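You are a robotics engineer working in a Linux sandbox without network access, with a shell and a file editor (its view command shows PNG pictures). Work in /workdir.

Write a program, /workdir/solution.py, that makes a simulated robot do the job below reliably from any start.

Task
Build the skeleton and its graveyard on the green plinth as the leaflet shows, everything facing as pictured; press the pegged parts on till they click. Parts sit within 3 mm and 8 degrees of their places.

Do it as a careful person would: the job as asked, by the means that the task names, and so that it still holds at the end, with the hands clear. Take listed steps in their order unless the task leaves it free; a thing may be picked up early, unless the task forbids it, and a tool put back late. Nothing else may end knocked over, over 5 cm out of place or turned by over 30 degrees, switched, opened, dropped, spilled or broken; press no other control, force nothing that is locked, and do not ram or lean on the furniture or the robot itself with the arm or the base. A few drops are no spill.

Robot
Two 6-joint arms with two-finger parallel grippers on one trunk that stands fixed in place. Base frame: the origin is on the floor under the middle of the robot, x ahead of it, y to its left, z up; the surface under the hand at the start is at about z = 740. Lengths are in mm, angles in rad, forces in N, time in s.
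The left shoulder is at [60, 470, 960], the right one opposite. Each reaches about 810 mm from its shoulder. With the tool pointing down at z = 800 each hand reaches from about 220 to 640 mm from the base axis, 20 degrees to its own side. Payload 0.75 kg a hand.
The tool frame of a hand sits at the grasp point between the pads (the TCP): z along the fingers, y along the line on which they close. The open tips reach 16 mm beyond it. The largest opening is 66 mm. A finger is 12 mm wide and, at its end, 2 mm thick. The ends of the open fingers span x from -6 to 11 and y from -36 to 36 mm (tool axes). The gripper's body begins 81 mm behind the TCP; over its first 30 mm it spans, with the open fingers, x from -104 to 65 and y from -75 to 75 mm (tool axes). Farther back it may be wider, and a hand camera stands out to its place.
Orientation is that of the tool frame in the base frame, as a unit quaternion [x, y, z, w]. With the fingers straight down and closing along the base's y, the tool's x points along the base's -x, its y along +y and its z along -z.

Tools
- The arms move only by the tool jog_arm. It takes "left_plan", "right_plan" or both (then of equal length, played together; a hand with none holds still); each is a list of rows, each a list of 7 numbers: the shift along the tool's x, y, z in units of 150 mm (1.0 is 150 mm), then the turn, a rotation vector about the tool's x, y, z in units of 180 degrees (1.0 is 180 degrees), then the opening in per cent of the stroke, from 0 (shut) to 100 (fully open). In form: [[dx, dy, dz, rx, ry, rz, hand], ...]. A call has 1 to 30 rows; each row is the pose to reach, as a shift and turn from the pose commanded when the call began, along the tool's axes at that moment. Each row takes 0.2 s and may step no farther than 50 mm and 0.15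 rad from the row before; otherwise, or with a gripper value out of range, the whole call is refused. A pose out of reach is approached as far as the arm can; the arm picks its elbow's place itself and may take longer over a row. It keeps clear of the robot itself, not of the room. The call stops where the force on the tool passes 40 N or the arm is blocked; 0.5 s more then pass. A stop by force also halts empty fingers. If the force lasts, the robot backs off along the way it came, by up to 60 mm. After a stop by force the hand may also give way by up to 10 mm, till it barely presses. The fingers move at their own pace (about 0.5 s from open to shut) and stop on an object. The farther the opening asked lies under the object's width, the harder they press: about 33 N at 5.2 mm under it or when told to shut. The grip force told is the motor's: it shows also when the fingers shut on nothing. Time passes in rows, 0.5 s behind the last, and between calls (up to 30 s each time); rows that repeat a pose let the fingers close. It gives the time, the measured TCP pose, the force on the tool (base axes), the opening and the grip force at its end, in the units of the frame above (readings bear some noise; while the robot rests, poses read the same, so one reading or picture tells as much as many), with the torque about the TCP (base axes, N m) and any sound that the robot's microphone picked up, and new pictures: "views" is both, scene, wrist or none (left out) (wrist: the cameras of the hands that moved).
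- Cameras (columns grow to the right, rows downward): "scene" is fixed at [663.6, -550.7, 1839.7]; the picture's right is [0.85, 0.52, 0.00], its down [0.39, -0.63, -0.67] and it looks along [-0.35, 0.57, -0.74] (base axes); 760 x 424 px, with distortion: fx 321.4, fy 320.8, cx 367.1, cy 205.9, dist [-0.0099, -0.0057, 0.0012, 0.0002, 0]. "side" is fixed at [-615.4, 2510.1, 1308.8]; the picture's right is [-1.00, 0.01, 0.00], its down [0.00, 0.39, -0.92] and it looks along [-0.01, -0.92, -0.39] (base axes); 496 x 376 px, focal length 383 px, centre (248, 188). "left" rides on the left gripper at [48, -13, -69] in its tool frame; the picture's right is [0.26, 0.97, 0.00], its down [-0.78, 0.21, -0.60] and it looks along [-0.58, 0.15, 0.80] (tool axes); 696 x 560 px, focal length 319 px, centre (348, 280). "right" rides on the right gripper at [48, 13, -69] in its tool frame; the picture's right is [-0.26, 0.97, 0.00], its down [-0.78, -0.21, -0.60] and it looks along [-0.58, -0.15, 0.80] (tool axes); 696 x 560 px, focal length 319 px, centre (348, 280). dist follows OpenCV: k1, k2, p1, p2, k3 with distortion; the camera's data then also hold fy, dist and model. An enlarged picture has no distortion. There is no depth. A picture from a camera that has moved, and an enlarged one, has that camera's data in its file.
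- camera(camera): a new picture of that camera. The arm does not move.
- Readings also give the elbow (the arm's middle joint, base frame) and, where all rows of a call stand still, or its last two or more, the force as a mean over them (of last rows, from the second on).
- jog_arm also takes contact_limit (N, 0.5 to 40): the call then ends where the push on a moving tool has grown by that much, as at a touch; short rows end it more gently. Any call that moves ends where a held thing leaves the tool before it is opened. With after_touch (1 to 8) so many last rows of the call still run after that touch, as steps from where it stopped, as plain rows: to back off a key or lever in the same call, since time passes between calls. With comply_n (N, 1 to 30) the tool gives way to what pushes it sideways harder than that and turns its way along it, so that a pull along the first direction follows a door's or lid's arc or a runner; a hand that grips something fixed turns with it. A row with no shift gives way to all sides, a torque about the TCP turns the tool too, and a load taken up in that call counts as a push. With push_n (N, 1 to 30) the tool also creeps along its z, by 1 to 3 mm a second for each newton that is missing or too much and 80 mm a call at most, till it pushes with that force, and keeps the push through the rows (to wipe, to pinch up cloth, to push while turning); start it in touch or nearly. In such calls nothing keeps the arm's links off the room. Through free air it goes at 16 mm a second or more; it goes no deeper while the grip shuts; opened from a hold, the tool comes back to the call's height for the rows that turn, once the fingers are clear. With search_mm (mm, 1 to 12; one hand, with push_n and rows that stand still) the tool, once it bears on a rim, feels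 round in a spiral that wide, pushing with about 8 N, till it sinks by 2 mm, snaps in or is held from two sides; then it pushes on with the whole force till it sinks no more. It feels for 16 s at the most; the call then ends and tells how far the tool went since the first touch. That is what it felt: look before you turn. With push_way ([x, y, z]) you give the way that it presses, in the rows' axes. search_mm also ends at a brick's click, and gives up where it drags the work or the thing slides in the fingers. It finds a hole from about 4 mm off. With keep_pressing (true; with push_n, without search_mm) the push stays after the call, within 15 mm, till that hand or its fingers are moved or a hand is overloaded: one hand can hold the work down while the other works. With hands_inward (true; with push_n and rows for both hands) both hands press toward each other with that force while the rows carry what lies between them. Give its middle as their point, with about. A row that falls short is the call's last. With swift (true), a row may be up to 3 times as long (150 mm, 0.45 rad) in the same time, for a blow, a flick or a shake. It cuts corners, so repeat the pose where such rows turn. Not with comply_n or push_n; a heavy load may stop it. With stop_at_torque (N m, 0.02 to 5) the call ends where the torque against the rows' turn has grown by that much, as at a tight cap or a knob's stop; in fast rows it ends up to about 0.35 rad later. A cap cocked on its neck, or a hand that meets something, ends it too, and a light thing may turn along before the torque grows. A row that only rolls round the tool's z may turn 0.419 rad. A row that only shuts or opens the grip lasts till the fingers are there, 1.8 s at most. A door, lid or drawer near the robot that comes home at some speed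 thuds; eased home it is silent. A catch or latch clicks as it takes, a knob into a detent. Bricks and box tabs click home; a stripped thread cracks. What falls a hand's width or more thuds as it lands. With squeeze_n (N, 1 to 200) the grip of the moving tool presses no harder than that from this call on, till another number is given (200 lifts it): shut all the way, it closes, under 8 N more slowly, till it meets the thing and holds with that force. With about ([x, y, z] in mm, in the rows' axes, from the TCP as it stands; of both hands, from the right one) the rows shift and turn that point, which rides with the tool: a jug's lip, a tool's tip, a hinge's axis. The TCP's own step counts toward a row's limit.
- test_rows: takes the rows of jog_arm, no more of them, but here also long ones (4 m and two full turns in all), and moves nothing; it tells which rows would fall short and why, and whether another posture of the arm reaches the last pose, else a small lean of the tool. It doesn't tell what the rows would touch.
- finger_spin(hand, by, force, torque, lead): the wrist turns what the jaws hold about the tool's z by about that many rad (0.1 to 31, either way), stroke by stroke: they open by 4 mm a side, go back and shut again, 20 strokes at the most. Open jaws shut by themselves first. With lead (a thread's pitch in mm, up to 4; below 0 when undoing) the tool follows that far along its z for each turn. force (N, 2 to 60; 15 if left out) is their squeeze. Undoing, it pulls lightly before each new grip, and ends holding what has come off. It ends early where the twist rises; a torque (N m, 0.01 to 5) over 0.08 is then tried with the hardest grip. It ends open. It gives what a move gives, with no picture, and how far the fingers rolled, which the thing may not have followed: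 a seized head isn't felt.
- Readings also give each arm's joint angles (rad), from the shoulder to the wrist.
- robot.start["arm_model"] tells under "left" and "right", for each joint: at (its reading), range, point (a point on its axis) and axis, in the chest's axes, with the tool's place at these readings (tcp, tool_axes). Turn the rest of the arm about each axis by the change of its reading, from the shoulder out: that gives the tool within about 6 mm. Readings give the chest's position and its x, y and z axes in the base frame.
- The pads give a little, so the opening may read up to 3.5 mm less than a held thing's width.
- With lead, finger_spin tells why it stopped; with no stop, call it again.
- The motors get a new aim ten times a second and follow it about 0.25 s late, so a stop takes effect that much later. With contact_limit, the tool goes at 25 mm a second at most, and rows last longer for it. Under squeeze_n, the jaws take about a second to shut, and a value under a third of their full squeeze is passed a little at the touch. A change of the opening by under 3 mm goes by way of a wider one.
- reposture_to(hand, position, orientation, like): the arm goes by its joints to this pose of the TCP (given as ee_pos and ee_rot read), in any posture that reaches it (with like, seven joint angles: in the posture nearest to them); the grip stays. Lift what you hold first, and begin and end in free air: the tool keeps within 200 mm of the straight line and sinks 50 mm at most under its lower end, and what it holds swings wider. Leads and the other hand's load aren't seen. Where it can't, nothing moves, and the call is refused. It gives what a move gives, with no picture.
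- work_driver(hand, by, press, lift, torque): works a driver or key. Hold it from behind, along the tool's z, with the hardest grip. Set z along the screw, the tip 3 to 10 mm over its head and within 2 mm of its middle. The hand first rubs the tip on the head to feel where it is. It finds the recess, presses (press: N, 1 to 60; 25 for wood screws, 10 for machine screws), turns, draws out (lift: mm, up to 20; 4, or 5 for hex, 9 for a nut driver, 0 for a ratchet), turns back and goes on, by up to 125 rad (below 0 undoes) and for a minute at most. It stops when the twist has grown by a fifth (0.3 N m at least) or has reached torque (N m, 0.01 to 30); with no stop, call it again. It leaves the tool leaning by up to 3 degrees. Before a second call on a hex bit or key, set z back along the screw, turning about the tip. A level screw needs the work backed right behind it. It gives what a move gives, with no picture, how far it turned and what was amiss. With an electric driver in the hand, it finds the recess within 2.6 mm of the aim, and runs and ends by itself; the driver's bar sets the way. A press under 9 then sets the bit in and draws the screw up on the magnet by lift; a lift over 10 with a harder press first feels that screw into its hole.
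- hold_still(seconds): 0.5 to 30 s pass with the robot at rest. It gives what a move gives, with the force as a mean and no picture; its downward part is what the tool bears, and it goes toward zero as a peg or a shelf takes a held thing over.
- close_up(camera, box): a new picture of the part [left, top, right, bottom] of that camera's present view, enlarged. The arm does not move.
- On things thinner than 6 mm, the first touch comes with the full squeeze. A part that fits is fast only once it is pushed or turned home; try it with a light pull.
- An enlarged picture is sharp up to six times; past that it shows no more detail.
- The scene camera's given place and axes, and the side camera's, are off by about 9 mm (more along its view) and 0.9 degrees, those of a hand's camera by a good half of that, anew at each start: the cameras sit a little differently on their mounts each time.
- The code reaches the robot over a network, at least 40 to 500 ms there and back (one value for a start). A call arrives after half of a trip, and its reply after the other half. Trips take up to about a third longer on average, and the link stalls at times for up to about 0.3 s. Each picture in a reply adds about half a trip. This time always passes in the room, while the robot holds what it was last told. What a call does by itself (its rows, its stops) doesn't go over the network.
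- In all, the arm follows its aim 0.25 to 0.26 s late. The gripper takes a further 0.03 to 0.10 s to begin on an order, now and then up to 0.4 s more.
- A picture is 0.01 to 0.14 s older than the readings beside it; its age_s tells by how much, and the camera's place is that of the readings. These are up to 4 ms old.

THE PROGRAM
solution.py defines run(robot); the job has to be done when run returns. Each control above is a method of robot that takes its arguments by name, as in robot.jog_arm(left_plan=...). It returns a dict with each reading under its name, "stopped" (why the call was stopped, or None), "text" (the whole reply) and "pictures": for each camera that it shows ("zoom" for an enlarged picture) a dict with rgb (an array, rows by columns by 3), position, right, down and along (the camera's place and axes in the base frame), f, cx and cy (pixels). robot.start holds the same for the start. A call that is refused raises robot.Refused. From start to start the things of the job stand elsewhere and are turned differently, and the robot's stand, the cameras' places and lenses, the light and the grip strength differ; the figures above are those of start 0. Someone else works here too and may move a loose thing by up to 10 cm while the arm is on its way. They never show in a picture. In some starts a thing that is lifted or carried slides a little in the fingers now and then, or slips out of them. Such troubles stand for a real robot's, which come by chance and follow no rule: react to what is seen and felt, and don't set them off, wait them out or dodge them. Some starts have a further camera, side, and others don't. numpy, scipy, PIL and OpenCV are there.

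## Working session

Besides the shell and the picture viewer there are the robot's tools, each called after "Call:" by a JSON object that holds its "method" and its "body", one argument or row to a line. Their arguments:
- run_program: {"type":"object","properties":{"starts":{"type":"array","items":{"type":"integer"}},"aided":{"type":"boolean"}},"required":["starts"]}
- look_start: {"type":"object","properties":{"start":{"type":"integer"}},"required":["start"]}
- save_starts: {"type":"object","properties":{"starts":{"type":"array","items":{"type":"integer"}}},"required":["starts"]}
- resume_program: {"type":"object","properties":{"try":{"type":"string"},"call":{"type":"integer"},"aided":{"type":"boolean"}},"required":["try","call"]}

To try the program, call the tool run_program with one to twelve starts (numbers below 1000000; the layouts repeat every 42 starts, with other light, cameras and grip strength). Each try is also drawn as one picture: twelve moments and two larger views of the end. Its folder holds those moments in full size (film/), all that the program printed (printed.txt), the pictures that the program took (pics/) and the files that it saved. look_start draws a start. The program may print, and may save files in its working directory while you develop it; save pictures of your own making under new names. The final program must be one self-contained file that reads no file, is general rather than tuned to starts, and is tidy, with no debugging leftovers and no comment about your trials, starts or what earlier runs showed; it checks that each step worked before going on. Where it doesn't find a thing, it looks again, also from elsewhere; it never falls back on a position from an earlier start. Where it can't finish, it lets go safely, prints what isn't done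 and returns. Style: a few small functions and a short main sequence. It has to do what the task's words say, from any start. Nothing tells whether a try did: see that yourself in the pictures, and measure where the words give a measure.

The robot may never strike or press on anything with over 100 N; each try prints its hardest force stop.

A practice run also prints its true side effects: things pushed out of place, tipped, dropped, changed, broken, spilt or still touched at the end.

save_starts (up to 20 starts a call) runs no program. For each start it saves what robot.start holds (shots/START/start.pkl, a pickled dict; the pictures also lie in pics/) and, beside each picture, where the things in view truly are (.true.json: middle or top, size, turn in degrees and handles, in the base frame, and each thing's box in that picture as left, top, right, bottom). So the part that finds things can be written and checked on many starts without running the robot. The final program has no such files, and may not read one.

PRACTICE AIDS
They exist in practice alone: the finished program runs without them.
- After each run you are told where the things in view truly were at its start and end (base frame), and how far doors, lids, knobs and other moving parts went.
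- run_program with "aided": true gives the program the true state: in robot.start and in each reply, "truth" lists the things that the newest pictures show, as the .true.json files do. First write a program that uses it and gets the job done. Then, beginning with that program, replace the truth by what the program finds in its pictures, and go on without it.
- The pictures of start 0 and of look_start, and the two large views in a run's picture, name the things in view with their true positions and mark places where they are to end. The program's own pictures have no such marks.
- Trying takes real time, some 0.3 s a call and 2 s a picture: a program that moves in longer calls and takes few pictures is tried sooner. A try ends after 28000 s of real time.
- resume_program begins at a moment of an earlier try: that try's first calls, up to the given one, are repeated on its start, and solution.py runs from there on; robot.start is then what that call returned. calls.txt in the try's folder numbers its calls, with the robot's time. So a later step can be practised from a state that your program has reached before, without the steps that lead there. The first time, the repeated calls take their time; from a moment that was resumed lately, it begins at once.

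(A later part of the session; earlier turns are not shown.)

```bash
cd /workdir; ls -la src dev; wc -l src/*.py; cat src/a_geo.py src/b_models.py
```

```text
dev:
total 475088
drwxr-xr-x 2 agent agent      4096 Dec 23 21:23 .
drwxr-xr-x 9 agent agent      4096 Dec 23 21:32 ..
-rw-r--r-- 1 agent agent      1965 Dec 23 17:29 base.py
-rwxr-xr-x 1 agent agent       641 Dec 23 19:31 build.sh
-rw-r--r-- 1 agent agent      2030 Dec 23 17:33 bundle.py
-rw-r--r-- 1 agent agent     40400 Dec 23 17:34 cal0.pkl
-rw-r--r-- 1 agent agent      2891 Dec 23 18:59 common.py
-rw-r--r-- 1 agent agent       681 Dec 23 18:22 f1.py
-rw-r--r-- 1 agent agent      1132 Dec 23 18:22 f2.py
-rw-r--r-- 1 agent agent      1567 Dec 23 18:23 f3.py
-rw-r--r-- 1 agent agent      1170 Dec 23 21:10 f4.py
-rw-r--r-- 1 agent agent      1672 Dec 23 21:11 f5.py
-rw-r--r-- 1 agent agent       997 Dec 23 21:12 f6.py
-rw-r--r-- 1 agent agent       534 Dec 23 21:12 f7.py
-rw-r--r-- 1 agent agent       981 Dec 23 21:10 fit2.py
-rw-r--r-- 1 agent agent      2935 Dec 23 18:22 fitm.py
-rw-r--r-- 1 agent agent      1734 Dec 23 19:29 fits.py
-rw-r--r-- 1 agent agent      1158 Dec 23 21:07 gather.py
-rw-r--r-- 1 agent agent       753 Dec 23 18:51 lay.py
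-rw-r--r-- 1 agent agent      3443 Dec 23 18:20 lib.py
-rw-r--r-- 1 agent agent       830 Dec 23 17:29 logw.py
-rw-r--r-- 1 agent agent      2022 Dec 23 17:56 m1.py
-rw-r--r-- 1 agent agent      2607 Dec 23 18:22 m2.py
-rw-r--r-- 1 agent agent      3170 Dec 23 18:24 m3.py
-rw-r--r-- 1 agent agent      1990 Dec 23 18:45 m4.py
-rw-r--r-- 1 agent agent      2914 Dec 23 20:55 m5.py
-rw-r--r-- 1 agent agent       716 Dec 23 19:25 m6.py
-rw-r--r-- 1 agent agent      2939 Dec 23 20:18 m7.py
-rw-r--r-- 1 agent agent      1517 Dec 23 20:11 m8.py
-rw-r--r-- 1 agent agent      1077 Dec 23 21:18 m9.py
-rw-r--r-- 1 agent agent       858 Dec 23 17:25 mont.py
-rw-r--r-- 1 agent agent       378 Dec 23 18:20 parts.py
-rw-r--r-- 1 agent agent 162197189 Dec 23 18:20 parts0.pkl
-rw-r--r-- 1 agent agent 323991115 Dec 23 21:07 parts1.pkl
-rw-r--r-- 1 agent agent      1117 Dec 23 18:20 rect.py
-rw-r--r-- 1 agent agent       580 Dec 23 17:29 rl.py
-rw-r--r-- 1 agent agent       478 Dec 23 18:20 show.py
-rw-r--r-- 1 agent agent       889 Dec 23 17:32 t1.py
-rw-r--r-- 1 agent agent       884 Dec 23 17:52 t10.py
-rw-r--r-- 1 agent agent      1175 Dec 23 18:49 t11.py
-rw-r--r-- 1 agent agent       515 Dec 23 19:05 t12.py
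-rw-r--r-- 1 agent agent      1309 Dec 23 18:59 t13.py
-rw-r--r-- 1 agent agent       754 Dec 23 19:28 t14.py
-rw-r--r-- 1 agent agent       407 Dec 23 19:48 t15.py
-rw-r--r-- 1 agent agent       435 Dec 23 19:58 t16.py
-rw-r--r-- 1 agent agent       261 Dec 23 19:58 t17.py
-rw-r--r-- 1 agent agent       990 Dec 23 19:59 t18.py
-rw-r--r-- 1 agent agent       795 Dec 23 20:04 t19.py
-rw-r--r-- 1 agent agent      2091 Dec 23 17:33 t2.py
-rw-r--r-- 1 agent agent       181 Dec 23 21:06 t20.py
-rw-r--r-- 1 agent agent       941 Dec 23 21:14 t21.py
-rw-r--r-- 1 agent agent       387 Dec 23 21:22 t22.py
-rw-r--r-- 1 agent agent      2569 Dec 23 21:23 t23.py
-rw-r--r-- 1 agent agent      1632 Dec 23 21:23 t24.py
-rw-r--r-- 1 agent agent      1489 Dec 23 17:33 t3.py
-rw-r--r-- 1 agent agent      2113 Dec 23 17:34 t4.py
-rw-r--r-- 1 agent agent      1165 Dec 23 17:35 t5.py
-rw-r--r-- 1 agent agent      1225 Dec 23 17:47 t6.py
-rw-r--r-- 1 agent agent      2520 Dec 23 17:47 t7.py
-rw-r--r-- 1 agent agent       718 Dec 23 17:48 t8.py
-rw-r--r-- 1 agent agent      1001 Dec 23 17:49 t9.py
-rw-r--r-- 1 agent agent       804 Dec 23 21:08 v1.py
-rw-r--r-- 1 agent agent      6393 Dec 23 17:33 vis.py

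src:
total 92
drwxr-xr-x 2 agent agent  4096 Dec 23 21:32 .
drwxr-xr-x 9 agent agent  4096 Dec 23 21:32 ..
-rw-r--r-- 1 agent agent  8127 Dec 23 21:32 a_geo.py
-rw-r--r-- 1 agent agent  6539 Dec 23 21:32 b_models.py
-rw-r--r-- 1 agent agent  8648 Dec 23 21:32 c_vision.py
-rw-r--r-- 1 agent agent 15394 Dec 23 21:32 d_arm.py
-rw-r--r-- 1 agent agent  4870 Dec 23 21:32 e_survey.py
-rw-r--r-- 1 agent agent  6320 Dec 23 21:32 f_plan.py
-rw-r--r-- 1 agent agent  7863 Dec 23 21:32 g_find.py
-rw-r--r-- 1 agent agent 10137 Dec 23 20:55 h_hands.py
-rw-r--r-- 1 agent agent   431 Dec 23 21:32 y_dev.py
  221 src/a_geo.py
   92 src/b_models.py
  156 src/c_vision.py
  322 src/d_arm.py
   99 src/e_survey.py
  124 src/f_plan.py
  150 src/g_find.py
  206 src/h_hands.py
   15 src/y_dev.py
 1385 total
from copy import copy
from heapq import heappop, heappush
from itertools import chain, count, product

import cv2
import numpy as np
from numpy import radians as rad
from numpy.linalg import inv, norm
from scipy.spatial import ConvexHull
from scipy.spatial.distance import cdist
from scipy.spatial.transform import Rotation

TABLE = 740.0
X, Y, Z = np.eye(3)


class Trouble(Exception):
    """A step did not go as planned."""


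# ---------------------------------------------------------------- poses (4 x 4 matrices)

def pose(shift=(0, 0, 0), turn=(0, 0, 0)):
    T = np.eye(4)
    T[:3, :3] = cv2.Rodrigues(np.array(turn, float))[0]
    T[:3, 3] = shift
    return T


def flat(x, y, z, yaw=0.0):
    return pose((x, y, z), Z * yaw)


def twist(T):
    return np.r_[T[:3, 3], Rotation.from_matrix(T[:3, :3]).as_rotvec()]


def nudged(T, step):
    return T @ pose(step[:3], step[3:6])


def apply(T, points):
    return np.asarray(points) @ T[:3, :3].T + T[:3, 3]


def unit(v):
    return v / norm(v, axis=-1, keepdims=True)


def heading(T):
    return np.arctan2(T[1, 0] - T[0, 1], T[0, 0] + T[1, 1])


def raised(T, height):
    return pose(Z * height) @ T


DOWN = pose(turn=Y * np.pi)


# ---------------------------------------------------------------- shapes made of convex solids

def box(x, y, z0, z1, at=(0, 0)):
    corners = ((-1, -1), (1, -1), (1, 1), (-1, 1))
    return np.array([[at[0] + i * x / 2, at[1] + j * y / 2, z] for z in (z0, z1) for i, j in corners], float)


def ring(r, z, at=(0, 0), n=24):
    a = np.arange(n) * 2 * np.pi / n
    return np.c_[np.c_[np.cos(a), np.sin(a)] * r + at, np.full(n, z)]


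def drum(r0, r1, z0, z1, at=(0, 0), n=24):
    return np.r_[ring(r0, z0, at, n), ring(r1, z1, at, n)]


def disc(radii, z, edge):
    """A round or oval disc with a rounded edge."""
    return np.concatenate([ring(np.array(radii) - edge * (1 - np.cos(a)), z + edge * np.sin(a), n=28)
                           for a in rad([-80, -40, 0, 40, 80])])


def peg(width, z0, z1, at=(0, 0), bevel=1.4):
    return np.r_[box(width, width, z0, z1 - bevel, at), box(width - 2 * bevel, width - 2 * bevel, z1, z1, at)]


def tab(x, y, depth):
    return np.r_[box(x, y, 1 - depth, 1), rim(x - 2, y - 2, -depth)]


def block(x, y, z0, z1, at=(0, 0), r=2.0):
    """A box with rounded upright edges."""
    return np.concatenate([drum(r, r, z0, z1, corner[:2], 12) for corner in rim(x - 2 * r, y - 2 * r, 0, at)])


def ball(centre, radii, lean=0.0):
    n = int(np.clip(40 * np.max(radii) ** 0.7, 40, 320))
    k = np.arange(n) + 0.5
    z = 1 - 2 * k / n
    s = np.sqrt(1 - z * z)
    sphere = np.c_[s * np.cos(2.39996 * k), s * np.sin(2.39996 * k), z] * (1 + 2 / n)
    return apply(pose(centre, Y * rad(lean)), sphere * radii)


def rod(a, b, r, r1=None):
    return np.r_[ball(a, r), ball(b, r1 or r)]


def bone(*joints):
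    """A piece of a flat-sided bone round the circles (x, z, radius)."""
    return np.concatenate([ball((x, 0, z), r) for x, z, r in joints]).clip([-99, -4, -99], [99, 4, 99])


def plate(half, thickness, at=(0, 0)):
    """A flat solid from the right half of its outline in x and z."""
    return np.array([[at[0] + s * x, at[1] + t * thickness / 2, z] for x, z in half for s in (-1, 1) for t in (-1, 1)])


def spun(solid, count):
    return [apply(pose(turn=Z * 2 * np.pi * k / count), solid) for k in range(count)]


def mirrored(*solids):
    return [V * [s, 1, 1] for V in solids for s in (1, -1)]


def rim(x, y, z, at=(0, 0)):
    return box(x, y, z, z, at)[:4]


class Shape:
    """Convex solids, and the rims of holes in their tops, with points sampled along all edges."""

    def __init__(self, solids, rims=(), step=1.5):
        self.solids, self.rims, self.planes, edges = solids, rims, [], []
        self.corners = np.concatenate([*solids, *rims])
        first = 0
        for k, V in enumerate(solids):
            hull = ConvexHull(V)
            faces = hull.equations
            self.planes.append(faces[np.unique(faces.round(5), axis=0, return_index=True)[1]])
            for f, (ends, beside) in enumerate(zip(hull.simplices + first, hull.neighbors)):
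                edges += [[ends[i - 1], ends[i - 2], k, *faces[f, :3], *faces[g, :3]] for i, g in enumerate(beside)
                          if g > f and faces[f, :3] @ faces[g, :3] < 0.99999]
            first += len(V)
        for loop in rims:
            out = unit(np.cross(loop, np.roll(loop, -1, axis=0)).sum(0))
            edges += [[first + i, first + (i + 1) % len(loop), -1, *out, *out] for i in range(len(loop))]
            first += len(loop)
        edges = np.array(edges)
        start, end = self.corners[edges[:, :2].astype(int).T]
        length = norm(end - start, axis=1)
        count = np.ceil(length / step).astype(int)
        i = np.repeat(np.arange(len(count)), count)
        along = np.concatenate([(np.arange(n) + 0.5) / n for n in count])[:, None]
        self.idx, self.t = edges[i, :2].astype(int), along  # DEV
        self.points, self.tangents = start[i] + along * (end - start)[i], unit(end - start)[i]
        self.lengths, self.owner, self.sides = (length / count)[i], edges[i, 2], edges[i, 3:].reshape(-1, 2, 3)
        self.sharp = (self.sides.prod(1).sum(1) < 0.72) | (self.owner < 0)
        self.low, self.high = self.corners.min(0), self.corners.max(0)
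        self.middle, self.radius = (self.low + self.high) / 2, norm(self.high - self.low) / 2
        self.bounds = [((V.min(0) + V.max(0)) / 2, norm(np.ptp(V, axis=0)) / 2) for V in solids]

    def hides(self, points, eye, margin=-0.05, owner=-1):
        """Which of the points the shape hides from the eye."""
        hidden, rays = np.zeros(len(points), bool), eye - points
        ways = unit(rays)
        for k, (faces, (centre, radius)) in enumerate(zip(self.planes, self.bounds)):
            to = centre - points
            near = (to * to).sum(1) - (to * ways).sum(1) ** 2 < (radius + margin + 1) ** 2
            i = np.flatnonzero(near & ~hidden & (owner != k))
            rate = rays[i] @ faces[:, :3].T + 1e-9
            t = (margin - points[i] @ faces[:, :3].T - faces[:, 3]) / rate
            hidden[i] = np.where(rate < 0, t, 0).max(1, initial=0) < np.where(rate > 0, t, 1).min(1, initial=1)
        return hidden

    def visible(self, eye):
        """The edge points that show from the eye, and how clearly: soft outlines before the shape itself are faint."""
        facing = np.einsum('nsk,nk->ns', self.sides, eye - self.points) > 0
        i = np.flatnonzero((facing[:, 0] != facing[:, 1]) | (facing[:, 0] & self.sharp))
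        i = i[~self.hides(self.points[i], eye, owner=self.owner[i])]
        faint = ~self.sharp[i] & self.hides(self.points[i], 2 * self.points[i] - eye, owner=self.owner[i])
        return i, np.where(faint, 0.3, 1)

    def distance(self, points):
        """About how far the points lie outside the shape."""
        return np.min([(points @ faces[:, :3].T + faces[:, 3]).max(1) for faces in self.planes], axis=0)


class Thing:
    """A shape at a pose in the base frame."""

    def __init__(self, shape, T):
        self.shape, self.T = shape, T

    @property
    def middle(self):
        return apply(self.T, self.shape.middle)

    @property
    def corners(self):
        return apply(self.T, self.shape.corners)


def joined(things, T):
    """The things as one shape, in the frame T."""
    solids, rims = ([apply(inv(T) @ thing.T, V) for thing in things for V in getattr(thing.shape, kind)] for kind in ('solids', 'rims'))
    return Shape(solids, rims, step=2.5)


def gap(points, things, limit=30.0):
    """How near the points come to any of the things, if nearer than the limit."""
    low, high = points.min(0), points.max(0)
    for thing in things:
        if norm(thing.middle - thing.middle.clip(low, high)) < thing.shape.radius + limit:
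            local = apply(inv(thing.T), points)
            near = local[((local > thing.shape.low - limit) & (local < thing.shape.high + limit)).all(1)]
            limit = thing.shape.distance(near).min(initial=limit)
            if limit < 0:
                break
    return limit


# ---------------------------------------------------------------- the kit

TOMB = 53.3
TAB = tab(23.4, 5.4, 9)
SHAPES = dict(
    plinth=Shape([np.r_[box(190, 114, 0, 13), box(174, 130, 0, 13)], box(71.4, 49, 13, 17.2, (0, 19)), box(65.7, 44.9, 16, 43, (0, 19)),
                  box(68.1, 46.1, 43, TOMB, (0, 19)), peg(10, TOMB, 61.2, (0, 26)), peg(8, 13, 20.7, (-66, -6))],
                 [*mirrored(rim(24.2, 6.2, 13, (66, 42)), rim(24.2, 6.2, 13, (66, -52)), rim(6.2, 10.2, TOMB, (15, 5))),
                  ring(6.4, 13, (66, -6))], step=2.5),
    tray=Shape([box(130, 126, 0, 12)], step=3),
    rack=Shape([box(25, 145, 0, 40)], step=3),
    gravestone=Shape([plate([(19, 0), (19, 38.4), (16.1, 45.8), (7.7, 52)], 8), peg(5.3, 52, 58), TAB]),
    cross=Shape([box(30, 8, 0, 6.4), box(10.7, 8, 6.4, 63), box(38, 8, 38.8, 49.3),
                 apply(pose((0, 0, 44), X * np.pi / 2), drum(12, 12, -2.5, 2.5)), TAB]),
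    fence=Shape([box(48, 6, 0, 5), box(48, 6, 22, 26), TAB,
                 *[plate([(2, 5), (2, 31), (0.2, 36)], 6, (x, 0)) for x in range(-20, 21, 10)]]),
    candle=Shape([drum(6, 6, -9, 32.2), ball((0, 0, 38.4), (2.9, 2.9, 6.4))]),
    hat=Shape([drum(18.8, 18.8, 0, 2.3), drum(12.2, 13.4, 2.3, 26), drum(12.8, 12.8, 2.3, 8.2)]),
    leg=Shape([bone((0, 5.4, 5.5)), bone((2, 5.5, 4.4), (34, 9, 3.8)), bone((34.4, 9.4, 5.3)), bone((37.6, 4.5, 4.9)),
               bone((36.3, 4, 3.8), (40.4, -30, 3.3)), bone((40.5, -30.1, 4.3)), bone((41, -35.7, 4.4), (55.5, -36.8, 3.6)),
               tab(9.8, 5.7, 9.3)]),
    arm=Shape([bone((0, 5.9, 5.4)), bone((2, 5.8, 4.4), (11.9, 4.3, 4.3)), bone((13, 3.9, 5)), bone((12.9, 3, 3.8), (16.6, -30, 3.2)),
               bone((16.3, -30, 4.4)), bone((16, -29.9, 3.6), (42, -21.4, 2.8)), bone((42.6, -21.1, 4.3)), tab(7.9, 5.7, 10.6),
               *[bone((43.5, -20.5, 1.5), (x, z, 1.5)) for x, z in ((46, -11.4), (52.8, -14.3), (54.7, -18.7), (53.8, -23.1))]]),
    backbone=Shape([*[ball((0, 0, 3.6 + k * 7.6), (9.8, 9.8, 4.1)).clip([-99, -99, 0], [99, 99, 29.5]) for k in range(4)],
                    peg(8.1, 29, 36), drum(6.9, 6.9, 1, 28)]),
    pelvis=Shape([block(20, 18.3, 0, 17, r=3), peg(8, 17, 24),
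                  *mirrored(ball((18.4, 0, 16.4), (7.8, 4.9, 10.8)), np.r_[ball((17.1, 0, 8.6), 3.6), ball((7.9, 0, 5.1), (4, 7.8, 4.8))])]),
    ribcage=Shape([drum(9.5, 9.5, 0, 44), peg(8.1, 44, 51), *mirrored(box(14.9, 14.9, 28.3, 41.7, (34, 0))),
                   *[rod((0, s * 11, 40.1), (u * 23.8, 0, 39.2), 3.1) for s in (1, -1) for u in (1, -1)],
                   *spun(rod((0, 12.8, 12.2), (0, 12, 38.3), 3.2), 2), disc((19.4, 14), 13.9, 2), disc((22.8, 16.3), 20.4, 2),
                   disc((23.4, 16.5), 28, 2), disc((20.6, 14.6), 33.1, 2)], mirrored(rim(6.7, 8.6, 41.7, (34, 0)))),
    skull=Shape([drum(9.5, 9.5, 0, 25), ball((0, 0.3, 40.7), (19.7, 24.5, 19.7)).clip(None, 59.4),
                 np.r_[drum(4.6, 4.6, 59, 63.8, n=12), ring(3.3, 65.1, n=12)], drum(9, 9, 3.9, 13.8, (0, -17.1)),
                 ball((0, -13, 23.9), (14.8, 11, 11.1)),
                 *mirrored(rod((13.6, -18.3, 36.8), (2.2, -22.4, 35.4), 2.8), rod((15, -18.9, 23.5), (15.8, -2.1, 23.8), 2.6),
                           rod((12.7, -5.1, 20), (12.4, -7, 4.1), 2.4), rod((12.4, -7, 4.1), (2.7, -21.5, 3.7), 2.4))]),
    raven=Shape([drum(8, 8, 0, 6.8), ball((-1.1, 0, 16.6), (13.3, 7.7, 6.9), 45), ball((-6.9, 0, 28.9), 5.5),
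                 rod((-11.9, 0, 28.8), (-18.9, 0, 28.3), 2, 0.4), rod((6.2, 0, 12.2), (15.6, 0, 9.1), 4.2, 2.1)]),
    pumpkin=Shape([*spun(ball((7.3, 0, 11), (9.5, 9.4, 11.1)), 8), drum(2.3, 2, 22, 29),
                   *mirrored(plate([(3.2, 13.2), (0.1, 18.2)], 8, (5.4, -12.2))), plate([(9, 8.8), (5.4, 5.4)], 8, (0, -12.3))]))
PLINTH = SHAPES['plinth']
TRAY, RACK = SHAPES['tray'], SHAPES['rack']  # DEV

FORWARD = -np.pi / 2
STEPS = [  # the part, what it goes on, and its seat there
    ('fence', 'plinth', flat(-66, -52, 13)), ('fence', 'plinth', flat(66, -52, 13)), ('cross', 'plinth', flat(66, 42, 13)),
    ('gravestone', 'plinth', flat(-66, 42, 13)), ('candle', 'plinth', flat(66, -6, 13)), ('pumpkin', 'plinth', flat(-66, -6, 13)),
    ('raven', 'gravestone', flat(0, 0, 52)), ('pelvis', 'plinth', flat(0, 26, TOMB)), ('leg', 'plinth', flat(-15, 5, TOMB, FORWARD)),
    ('leg', 'plinth', flat(15, 5, TOMB, FORWARD)), ('backbone', 'pelvis', flat(0, 0, 17)), ('ribcage', 'backbone', flat(0, 0, 29)),
    ('arm', 'ribcage', flat(-34, 0, 41.7, FORWARD)), ('arm', 'ribcage', flat(34, 0, 41.7, FORWARD)),
    ('skull', 'ribcage', flat(0, 0, 44)), ('hat', 'skull', flat(0, 0, 59.4))]
PACKED = dict(  # what stands in the tray and hangs on the rack
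    tray=[('gravestone', flat(50, 38, 12, FORWARD)), ('cross', flat(50, -38, 12, FORWARD)), ('candle', flat(-48, 0, 12)),
          *[('fence', flat(-5.5, y, 12, FORWARD)) for y in (38, -38)]],
    rack=[*[('arm', flat(-7.5, y, 40.8, np.pi) @ pose(turn=Y * rad(4))) for y in (-57, -19)],
          *[('leg', flat(-7.9, y, 40, np.pi)) for y in (19, 57)]])
PEGGED = ('pumpkin', 'raven', 'pelvis', 'backbone', 'ribcage', 'skull', 'hat')  # these stand about loose, and click on
ALIKE = dict(fence=2, cross=2, candle=12, pelvis=2, backbone=4, ribcage=2, hat=12)  # turns that look the same
ENTRY = dict(fence=9, cross=9, gravestone=9, candle=9.5, pumpkin=7.5, raven=6, pelvis=8, leg=9.3, backbone=7, ribcage=7, arm=10.5,
             skull=7, hat=6)  # how far a part slides into its seat


class Part(Thing):
    """A thing of the kit; while it sits on a base, it goes where that goes."""

    def __init__(self, name, place=None, base=None):
        self.name, self.shape, self.place, self.base = name, SHAPES[name], place, base

    @property
    def T(self):
        return self.base.T @ self.place if self.base else self.place

    @property
    def stack(self):
        """The part and all that bears it."""
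        return [self, *self.base.stack] if self.base else [self]

    def put(self, place, base=None):
        self.place, self.base = place, base

    def alike(self, T):
        count = ALIKE.get(self.name, 1)
        return [T @ pose(turn=Z * 2 * np.pi * k / count) for k in range(count)]

    def turned(self, T):
        """The pose T turned about the upright, in steps that are fine enough for a search."""
        span = 2 * np.pi / ALIKE.get(self.name, 1)
        count = int(np.ceil(span * np.clip(self.shape.radius / 4, 5, 12)))
        return [flat(*T[:3, 3], yaw) @ pose(-T[:3, 3]) @ T for yaw in span * (np.arange(count) - count // 2) / count]
```

```bash
cd /workdir; cat src/c_vision.py src/d_arm.py
```

```text
# ---------------------------------------------------------------- pictures

def camera_pose(picture):
    T = pose(picture['position'])
    T[:3, :3] = Rotation.from_matrix(np.c_[picture['right'], picture['down'], picture['along']]).as_matrix()
    return T


class View:
    """A picture, the camera's pose in the base frame, and the pixels that the fingers leave free."""

    def __init__(self, picture, camera):
        self.rgb, self.camera = picture['rgb'], camera
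        self.f, self.centre = picture['f'], np.array([picture['cx'], picture['cy']]) - 0.5
        self.image = cv2.GaussianBlur(np.sqrt(self.rgb.astype('f') / 255 + 0.01), (0, 0), 0.7)
        self.free = np.zeros(self.rgb.shape[:2], np.uint8)
        self.free[3:-3, 3:-3] = 1
        self.maps = {}

    def project(self, points):
        """Pixels of points given in the camera's frame."""
        return self.centre + self.f * points[..., :2] / np.maximum(points[..., 2:], 1)

    def pixel(self, points):
        return self.project(apply(inv(self.camera), points))

    def ground(self, pixels, z):
        """Where the rays through the pixels meet the height z."""
        rays = np.c_[(np.reshape(pixels, (-1, 2)) - self.centre) / self.f, np.ones(np.size(pixels) // 2)]
        rays = rays @ self.camera[:3, :3].T
        return self.camera[:3, 3] + rays * (z - self.camera[2, 3]) / np.minimum(rays[:, 2:], -0.01)

    def at(self, table, pixels, *more):
        u, v = np.moveaxis(np.clip(np.rint(pixels), 0, np.array(self.free.shape[::-1]) - 1).astype(int), -1, 0)
        return table[(v, u, *more)]

    def mask(self, solids, T, margin=0):
        """The pixels that the solids (at T in the camera's frame) cover."""
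        mask = np.zeros_like(self.free)
        for V in solids:
            border = cv2.convexHull(np.int32(self.project(apply(T, V))))
            cv2.fillConvexPoly(mask, border, 1)
            cv2.polylines(mask, [border], True, 1, 2 * margin + 1)
        return mask > 0

    def covered(self, things, margin=0):
        return np.any([self.mask(t.shape.solids, inv(self.camera) @ t.T, margin) for t in things], axis=0)

    def edge_map(self, spread):
        """For 8 directions, how surely an edge of that direction lies within the spread of each pixel."""
        if spread not in self.maps:
            dx, dy = (cv2.Sobel(self.image, -1, i, 1 - i, scale=1 / 8) for i in (1, 0))
            xx, xy, yy = (dx * dx).sum(2), (dx * dy).sum(2), (dy * dy).sum(2)
            strength, angle, layers = (xx + yy) / (xx + yy + 0.015 ** 2), np.arctan2(2 * xy, xx - yy), []
            for k in range(8):
                layer = strength * np.maximum(np.cos(angle - k * np.pi / 4), 0) ** 2
                layer = cv2.GaussianBlur(cv2.dilate(layer, np.ones((spread, spread))), (0, 0), spread / 2)
                layers.append(np.where(self.free, layer, 0.2))
            self.maps[spread] = np.dstack(layers)
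        return self.maps[spread]

    def nearest_edges(self, pixels, normals, reach):
        """The likeliest edge along each normal: its distance and how clear it is."""
        steps, rows = np.arange(-reach - 2, reach + 3), np.arange(len(pixels))
        line = pixels[:, None] + normals[:, None] * steps[:, None]
        aside = (normals[:, ::-1] * [1, -1])[:, None]
        colours = sum(cv2.remap(self.image, (line + k * aside).astype('f'), None, cv2.INTER_LINEAR,
                                borderMode=cv2.BORDER_REPLICATE) for k in (-1.5, 0, 1.5))
        slope = norm(colours[:, 2:] - colours[:, :-2], axis=2) / 6
        mid = slope[:, 1:-1]
        peaks = (mid >= slope[:, :-2]) & (mid >= slope[:, 2:]) & (self.at(self.free, line[:, 2:-2]) > 0)
        j = (peaks * mid / (mid + 0.03) * np.exp(-(steps[2:-2] / reach) ** 2)).argmax(1)
        a, b, c = slope[rows, j], slope[rows, j + 1], slope[rows, j + 2]
        distance = steps[j + 2] + np.clip((a - c) / 2 / np.minimum(a - 2 * b + c, -1e-9), -0.5, 0.5)
        return distance, peaks[rows, j] * b * b / (b * b + 0.012 ** 2)


class Fit:
    """A shape's pose in the base frame, the length of its edges in view (mm), and the share of them found (score)."""

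    def __init__(self, T, score=0.0, length=0.0, information=None):
        self.T, self.score, self.length, self.information = T, score, length, information
        self.evidence = length * (score - 0.3) if length else -np.inf

    def noise(self, view, floor):
        """The covariance of the pose, with what the shape's own errors add, mostly along the line of sight."""
        ray = np.r_[apply(inv(self.T), view.camera[:3, 3]), 0, 0, 0]
        return inv(self.information + np.eye(6) * 1e-4) + np.diag(np.square(floor)) + np.outer(ray, ray) * 0.012 ** 2


def outline(view, shape, T, others=()):
    """The visible edge points of the shape at T: index, pixel, normal in the picture and length in pixels."""
    eye, seen = view.camera[:3, 3], inv(view.camera) @ T
    i, weight = shape.visible(apply(inv(T), eye))
    way = unit(apply(T, shape.middle) - eye)
    for other in others:
        if norm(np.cross(other.middle - eye, way)) < other.shape.radius + shape.radius:
            shown = ~other.shape.hides(apply(inv(other.T) @ T, shape.points[i]), apply(inv(other.T), eye), 0.5)
            i, weight = i[shown], weight[shown]
    pixels = view.project(apply(seen, shape.points[i]))
    way = view.project(apply(seen, shape.points[i] + shape.tangents[i] * shape.lengths[i, None] / 10)) - pixels + 1e-9
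    return i, pixels, unit(way)[:, ::-1] * [1, -1], weight * np.minimum(10 * norm(way, axis=1), 6)


def refine(view, shape, T, spread, others=(), reaches=(8, 5, 3, 3), prior=None):
    """Moves the shape till its edges lie on those in the picture; spread says how firmly the prior holds it."""
    prior = T if prior is None else prior
    hold = np.diag(np.array(spread, float) ** -2) if np.ndim(spread) == 1 else spread
    for reach in reaches:
        i, pixels, normals, length = outline(view, shape, T, others)
        free = view.at(view.free, pixels) > 0
        if free.sum() < 8:
            return Fit(T)
        points, pixels, normals, length = shape.points[i[free]], pixels[free], normals[free], length[free]
        distance, clear = view.nearest_edges(pixels, normals, reach)
        edges = pixels + normals * distance[:, None]
        for scale in np.maximum(0.6, reach * np.array([0.5, 0.3, 0.2, 0.15])):
            seen = inv(view.camera) @ T
            P = apply(seen, points)
            miss = ((edges - view.project(P)) * normals).sum(1)
            pull = view.f / P[:, 2:] * np.c_[normals, -(normals * P[:, :2]).sum(1) / P[:, 2]] @ seen[:3, :3]
            J = np.c_[pull, np.cross(points, pull)]
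            weight = clear * length / 30 / (scale + miss ** 2 / scale) ** 2
            information = J.T @ (J * weight[:, None])
            step = np.linalg.solve(information + hold, J.T @ (weight * miss) - hold @ twist(inv(prior) @ T))
            T = nudged(T, step)
    fit = Fit(T, np.average(clear / (1 + miss ** 2), weights=length), length @ P[:, 2] / view.f, information)
    fit.dev = dict(i=i[free], tgt=edges, n=normals, w=clear * length / 6, e=miss)  # DEV
    return fit


def grid(radius, step, axes=(X, Y)):
    line = np.arange(-round(radius / step), round(radius / step) + 1) * step
    return np.stack(np.meshgrid(*[line] * len(axes)), -1).reshape(-1, len(axes)) @ np.array(axes)


def search(view, shape, guesses, radius, spread, others=(), axes=(X, Y), keep=4, blur=3):
    """Tries each guessed pose at all shifts within the radius, refines the best few and ranks them."""
    edges, ranked = view.edge_map(blur), []
    shifts = grid(radius, blur * norm(guesses[0][:3, 3] - view.camera[:3, 3]) / view.f, axes)
    for T in guesses:
        i, _, normals, length = outline(view, shape, T, others)
        if len(i):
            some = np.searchsorted(np.cumsum(length), np.linspace(0, length.sum(), 90, endpoint=False))
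            way = np.rint(np.arctan2(normals[some, 1], normals[some, 0]) * 8 / np.pi).astype(int) % 8
            scores = view.at(edges, view.pixel(apply(T, shape.points[i[some]]) + shifts[:, None]), way).mean(1)
            for _ in range(-(-keep // len(guesses))):
                best = shifts[scores.argmax()]
                ranked.append(((scores.max() - 0.2) * length.sum(), pose(best) @ T))
                scores[norm(shifts - best, axis=1) < radius / 3] = 0
    ranked.sort(key=lambda item: -item[0])
    reaches = (3 * blur, 2 * blur, 4, 3, 3)
    fits = [refine(view, shape, T, spread, others, reaches) for _, T in ranked[:keep]]
    return sorted(fits, key=lambda fit: -fit.evidence) or [Fit(guesses[0])]


# ---------------------------------------------------------------- the arms

UPPER_ARM, FOREARM, HAND = 305.9, 300.0, 199.7
SHOULDER = {'left': np.array([60, 470, 960.0]), 'right': np.array([60, -470, 960.0])}
FLANGE = pose(X * HAND, Y * np.pi / 2)
STIFFNESS = np.array([43, 265, 227, 10.4, 37.1, 10.4]) * 1000  # N mm / rad
DEAD_BAND = rad([0.29, 0.78, 0.5, 0.15, 0.12, 0.35])
SAG = rad([0, -1.15, -0.58, 0, 0.1, 0])
LEAST_MOVE = np.array([0.6, 1.2, 1.5, 2, 1, 3]) / 1000
OPEN = 66.0
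PAD = np.array([3, 0, 9.0])


def joint_frames(side, q):
    steps = zip((SHOULDER[side], 0 * X, UPPER_ARM * X, FOREARM * X, 0 * X, 0 * X), (Z, Y, Y, X, Y, X), q)
    T, frames = np.eye(4), []
    for shift, axis, angle in steps:
        T = T @ pose(shift, axis * angle)
        frames.append((T[:3, 3], T[:3, :3] @ axis))
    return frames, T @ FLANGE


def forward(side, q):
    return joint_frames(side, q)[1]


def joints(side, T):
    """The joint angles for a tool pose, elbow up; beyond reach, those of the stretched arm."""
    d = T[:3, 3] - HAND * T[:3, 2] - SHOULDER[side]
    span, waist, rise = norm(d), np.arctan2(d[1], d[0]), np.arctan2(d[2], norm(d[:2]))
    up = rise + np.arccos(min(1, (span ** 2 + UPPER_ARM ** 2 - FOREARM ** 2) / (2 * span * UPPER_ARM)))
    fore = rise - np.arccos(min(1, (span ** 2 - UPPER_ARM ** 2 + FOREARM ** 2) / (2 * span * FOREARM)))
    M = (pose(turn=Y * fore) @ pose(turn=-Z * waist) @ T @ inv(FLANGE))[:3, :3]
    return np.array([waist, -up, up - fore, np.arctan2(M[1, 0], -M[2, 0]), np.arccos(np.clip(M[0, 0], -1, 1)),
                     np.arctan2(M[0, 1], M[0, 2])])


def stride(side, a, b, shift, turn):
    """How many steps of that size the tool needs between two postures."""
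    poses = [forward(side, a + (b - a) * s) for s in np.linspace(0, 1, 2 if abs(b - a).max() < 0.2 else 9)]
    steps = np.array([twist(inv(P) @ Q) for P, Q in zip(poses, poses[1:])])
    return len(steps) * max(norm(steps[:, :3], axis=1).max() / shift, norm(steps[:, 3:], axis=1).max() / turn)


def eased(steps):
    """Shares of a way of so many steps that start and end gently."""
    share = np.cumsum([0.5] + [1.0] * int(np.ceil(steps - 1)) + [0.5, 0.25, 0.1])
    return share / share[-1]


class Filter:
    """A Kalman filter whose state starts at zero."""

    def __init__(self, spread):
        self.x, self.P = np.zeros(len(spread)), np.diag(np.square(spread))

    def update(self, miss, noise, gate=40):
        """Corrects the state so that miss(state) gets small; refuses what does not fit the rest."""
        x = self.x
        for _ in range(3):
            r = miss(x)
            H = np.array([(miss(x + 1e-5 * e) - r) / 1e-5 for e in np.eye(len(x))]).T
            r = r + H @ (self.x - x)
            S = H @ self.P @ H.T + noise
            gain = self.P @ H.T @ inv(S)
            x = self.x - gain @ r
        self.surprise = r @ inv(S) @ r
        if self.surprise < gate:
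            self.x, self.P = x, self.P - gain @ S @ gain.T
        return self.surprise < gate


class Calibration(Filter):
    """The joints' errors, the cameras' mounts, and the place of the plinth that serves as a gauge."""

    def __init__(self):
        arm = np.r_[rad([2, 2, 2, 3, 3, 3]), rad([1, 0.5, 0.5, 0.7, 0.7, 0.3]), rad([0.7, 0.5]), [4] * 3, [0.008] * 3]
        super().__init__(np.r_[arm, arm, 0, 0, 0])
        self.first = {'left': 0, 'right': 20}

    def errors(self, side, q, x=None):
        """True joint angles less those read: offsets, errors of scale, and sag."""
        e = (self.x if x is None else x)[self.first[side]:]
        middle = np.array([-0.8 * np.sign(SHOULDER[side][1]), -0.9, 1.2, 0, 1.3, 0])
        reach = np.cos(q[1]) + np.cos(q[1] + q[2]) - 1.5
        return e[:6] + e[6:12] * (q - middle) + np.r_[0, e[12:14] * reach, 0, 0, 0]

    def mount(self, side, x=None):
        e = (self.x if x is None else x)[self.first[side] + 14:]
        return pose(e[:3], e[3:6])

    def camera(self, side, q, nominal, x=None):
        return forward(side, q + self.errors(side, q, x)) @ self.mount(side, x) @ nominal

    def plinth(self, x=None):
        e = (self.x if x is None else x)[40:]
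        return flat(e[0], e[1], TABLE, e[2])

    def expect_plinth(self, T):
        self.x[40:], self.P[40:, 40:] = (T[0, 3], T[1, 3], heading(T)), np.diag([40, 40, 0.2]) ** 2


def finger_solids(width):
    blade = np.array([[x, y, z] for z, xs, ys in ((16, (-2.0, 7.9), (0, 1.1)), (-38, (-22.7, 17.8), (5.85, 27.6)))
                      for x in xs for y in ys])
    root = np.r_[blade[4:], [[-29, 8, -58], [-29, 31, -58]], ring(11, 7, (20, -54))[:, [0, 2, 1]],
                 ring(11, 31, (20, -54))[:, [0, 2, 1]]]
    return [(V + Y * width / 2) * [1, s, 1] for V in (blade, root) for s in (1, -1)]


BODY = [box(169, 156, -160, -81, (-19.5, 0)), box(46, 70, -81, -52, (52, 0)), box(70, 70, -235, -160)]
BODY_POINTS = np.r_[Shape(BODY, step=25).points, grid(72, 24) + [-19.5, 0, -81], [[52, 0, -52]]]
FINGER_POINTS = Shape(finger_solids(0)[::2], step=5).points


def hand_points(width):
    """Points all over the fingers and the body of the hand, in the tool's frame."""
    finger = FINGER_POINTS + Y * width / 2
    return np.r_[finger, finger * [1, -1, 1], BODY_POINTS]


def hand(T, width):
    return Thing(Shape(finger_solids(width) + BODY, step=50), T)


def limb(side, T):
    """Points on the hand and along the arm."""
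    frames = joint_frames(side, joints(side, T))[0]
    bones = np.concatenate([np.linspace(frames[k][0], frames[k + 1][0], 8) for k in (1, 2)])
    return np.r_[apply(T, hand_points(OPEN)[::3]), (bones[:, None] + np.r_[np.eye(3), -np.eye(3)] * 45).reshape(-1, 3)]


def slack(side, T):
    """How far the nearest joint stays from its limit at this tool pose."""
    q = joints(side, T)
    return min(q[2] - 0.35, q[1] + 1.95, 2 * (-0.15 - q[1]), 1.6 - abs(q[3]), q[4] - 0.25, 2.2 - q[4], 3.05 - abs(q[5]))


class Arm:
    def __init__(self, robot, side, calibration):
        self.robot, self.side, self.calibration = robot, side, calibration
        self.read(robot.start)
        self.command, self.bias, self.band, self.unsure = self.q + SAG, SAG, DEAD_BAND, True
        self.opening, self.load, self.clicked = OPEN, np.zeros((0, 3)), False
        self.nominal = inv(forward(side, self.q)) @ camera_pose(robot.start['pictures'][side])
        self.blank = View(robot.start['pictures'][side], None)

    def read(self, reply):
        T = pose(reply[self.side + '_ee_pos'])
        T[:3, :3] = Rotation.from_quat(reply[self.side + '_ee_rot']).as_matrix()
        self.reply, self.q = reply, joints(self.side, T)
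        self.width, self.force = reply[self.side + '_width'], np.array(reply[self.side + '_contact_force'])

    @property
    def tool(self):
        """Where the tool truly is."""
        return self.truly(self.q)

    @property
    def points(self):
        """The hand and what it holds, in the tool's frame."""
        return np.r_[hand_points(self.opening if self.opening else self.width), self.load]

    def truly(self, q):
        return forward(self.side, q + self.calibration.errors(self.side, q))

    def aim(self, T):
        """The joint readings at which the tool truly is at T."""
        q = joints(self.side, T)
        return q - self.calibration.errors(self.side, q - self.calibration.errors(self.side, q))

    def rows(self, commands):
        back, steps = inv(forward(self.side, self.command)), [np.zeros(6)]
        for q in commands:
            step = twist(back @ forward(self.side, q))
            if norm(step[3:] - steps[-1][3:]) > np.pi:
                step[3:] -= 2 * np.pi * unit(step[3:])
            steps.append(step)
        return {self.side + '_plan': [[*(step / np.repeat([150, np.pi], 3)).tolist(), 100 * self.opening / OPEN]
                                      for step in steps[1:]]}

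    def allows(self, path):
        """Whether the robot would let the arm go through these joint readings."""
        some = np.linspace(0, len(path) - 1, min(len(path), 30)).round().astype(int)
        text = self.robot.test_rows(**self.rows([path[i] + SAG for i in some]))['text']
        if 'would fall short' in text: log('   refused', text.split('(')[1][:70])  # DEV
        return 'would fall short' not in text

    def reaches(self, T):
        """Whether the robot would let the tool come down to T, and a little nearer to itself."""
        route = self.route(self.tool, T, [])
        return bool(route) and self.allows(sum(route, []) + [self.aim(pose(-5 * X) @ T)])

    def play(self, commands, **options):
        """Plays joint commands as rows."""
        commands = [a + (b - a) * s for a, b in zip([self.command] + commands, commands)
                    for s in np.linspace(0, 1, max(1, int(np.ceil(stride(self.side, a, b, 47, 0.14)))) + 1)[1:]]
        for k in range(0, len(commands), 30):
            self.read(self.robot.jog_arm(**self.rows(commands[k:k + 30]), **options))
            self.command = commands[k:k + 30][-1]
            self.clicked |= 'snap' in self.reply['text']
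            if 'heard' in self.reply['text']: log('    ', said(self.reply).split(']', 1)[-1])  # DEV
            if self.reply['stopped'] or 'out of reach' in self.reply['text']:
                log('STOP', self.reply['stopped'], self.q, self.force, said(self.reply))
                self.command, self.bias, self.unsure = self.q + (0 if self.reply['stopped'] else SAG), SAG, True
                raise Trouble(self.reply['stopped'] or 'the arm could not get there')

    def settle(self):
        """After a stop the commanded pose is not known; this sets it anew, in free air."""
        T = forward(self.side, self.q + SAG)
        self.read(self.robot.reposture_to(hand=self.side, position=T[:3, 3].tolist(),
                                          orientation=Rotation.from_matrix(T[:3, :3]).as_quat().tolist()))
        self.command, self.bias, self.unsure = joints(self.side, T), SAG, False

    def follow(self, path, free=True):
        """Goes through joint readings, leading each moving joint by its friction; in free air it learns the sag."""
        steps = np.diff([self.q, *path], axis=0)
        moving, lead, commands = abs(steps).sum(0) > LEAST_MOVE, np.zeros(6), []
        for q, step in zip(path, steps):
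            lead = np.where(moving & (abs(step) > 1e-4), np.sign(step), lead)
            commands.append(q + self.bias + lead * self.band)
        self.play(commands + commands[-1:] * 2 + [path[-1] + self.bias])
        if free:
            short = moving * (path[-1] - self.q)
            self.bias = (self.bias + 0.35 * short).clip(SAG - 0.025, SAG + 0.025)
            self.band = (self.band + 0.2 * short * lead).clip(0.7 * DEAD_BAND, 1.3 * DEAD_BAND)
            if abs(path[-1] - self.q).max() > 0.05:
                log('HELD BACK', path[-1] - self.q, said(self.reply))
                raise Trouble('something held the arm back')

    def levers(self, point):
        """How a point in the hand moves with each joint."""
        return np.transpose([np.cross(axis, point - origin) for origin, axis in joint_frames(self.side, self.q)[0]])

    def nudge(self, point, shift, which, free=True):
        """Shifts a point in the hand a little by as few joints as will do, since each sticks and slips."""
        step = np.zeros(6)
        step[which] = np.linalg.solve(self.levers(point)[:len(which), which], shift[:len(which)])
        self.follow([self.q + step * s for s in eased(norm(shift) / 2.5)[:-1]] + [self.q + step], free)

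    def ramp(self, command):
        self.play([self.command + (command - self.command) * s for s in (0.3, 0.55, 0.75, 0.9, 1, 1)])

    def push(self, point, force):
        """Leads the springy joints by as much as exerts that force at the point."""
        lead = force @ self.levers(point) / STIFFNESS
        self.ramp(self.q + self.bias + lead + self.band * np.tanh(2 * lead / self.band))

    def line(self, start, end, pace):
        """Joint readings on the straight way between two tool poses."""
        turn = twist(inv(start) @ end)[3:]
        shift = end[:3, 3] - start[:3, 3]
        steps = eased(max(norm(shift) / pace, norm(turn) / min(0.1, pace / 100)))
        return [self.aim(pose(shift * s) @ start @ pose(turn=turn * s)) for s in steps]

    def move(self, T, within=None, pace=30.0, at=PAD, free=True):
        """Goes straight to T, and corrects till the point at (in the tool's frame) is within so many mm."""
        self.follow(self.line(self.tool, T, pace), free)
        for _ in range(4):
            if within and norm(apply(self.tool, at) - apply(T, at)) > within:
                self.follow([self.aim(T)])

    def above(self, T, floor):
        """T raised till the hand and its load are above the floor, and drawn in as far as the reach asks."""
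        T = raised(T, max(0, floor - apply(T, self.points)[:, 2].min()))
        while joints(self.side, T)[2] < 0.4:
            T = pose(2 * unit((SHOULDER[self.side] - T[:3, 3] + HAND * T[:3, 2]) * [1, 1, 0])) @ T
        return T

    def route(self, start, end, things, lift=0):
        """Joint readings that go up, across clear of the things, and down again; None if there are none."""
        for floor in TABLE + np.arange(110 + lift, 350, 20):
            up, over = self.above(start, floor), self.above(end, floor)
            a, b = self.aim(up), self.aim(over)
            across = [a + (b - a) * s for s in eased(stride(self.side, a, b, 40, 0.12))]
            swept = np.concatenate([apply(self.truly(q), self.points) for q in across])
            if swept[:, 2].min() > TABLE + 95 and gap(swept, things, 16) > 15:
                rise, sink = (self.line(P, Q, 25) if abs(P - Q).max() > 0.1 else [] for P, Q in ((start, up), (over, end)))
                return rise, across + sink

    def way(self, T, things):
        """A route to T that the robot allows, if there is one."""
        for lift in (0, 40, 80):
            route = self.route(self.tool, T, things, lift)
            if route and self.allows(sum(route, [])):
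                return sum(route, [])

    def travel(self, T, things=()):
        if self.unsure:
            self.follow(self.line(self.tool, self.above(self.tool, TABLE + 120), 20), free=False)
            self.settle()
        path = self.way(T, things)
        if not path:
            raise Trouble('there is no free way for the arm')
        self.follow(path)

    def grip(self, opening, **options):
        self.opening = opening
        self.play([self.command] * 3, **options)

    @property
    def sight(self):
        """The camera's present view, without a picture."""
        view = copy(self.blank)
        view.camera = self.calibration.camera(self.side, self.q, self.nominal)
        return view

    def look(self, box=None):
        if box is None:
            picture = self.robot.camera(camera=self.side)['pictures'][self.side]
        else:
            picture = self.robot.close_up(camera=self.side, box=[int(b) for b in box])['pictures']['zoom']
        return self.view(picture)

    def view(self, picture):
        q = joints(self.side, camera_pose(picture) @ inv(self.nominal))
        view = View(picture, self.calibration.camera(self.side, q, self.nominal))
        view.q = q
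        view.free[view.mask(finger_solids(self.width), inv(self.calibration.mount(self.side) @ self.nominal), 4)] = 0
        return view
```

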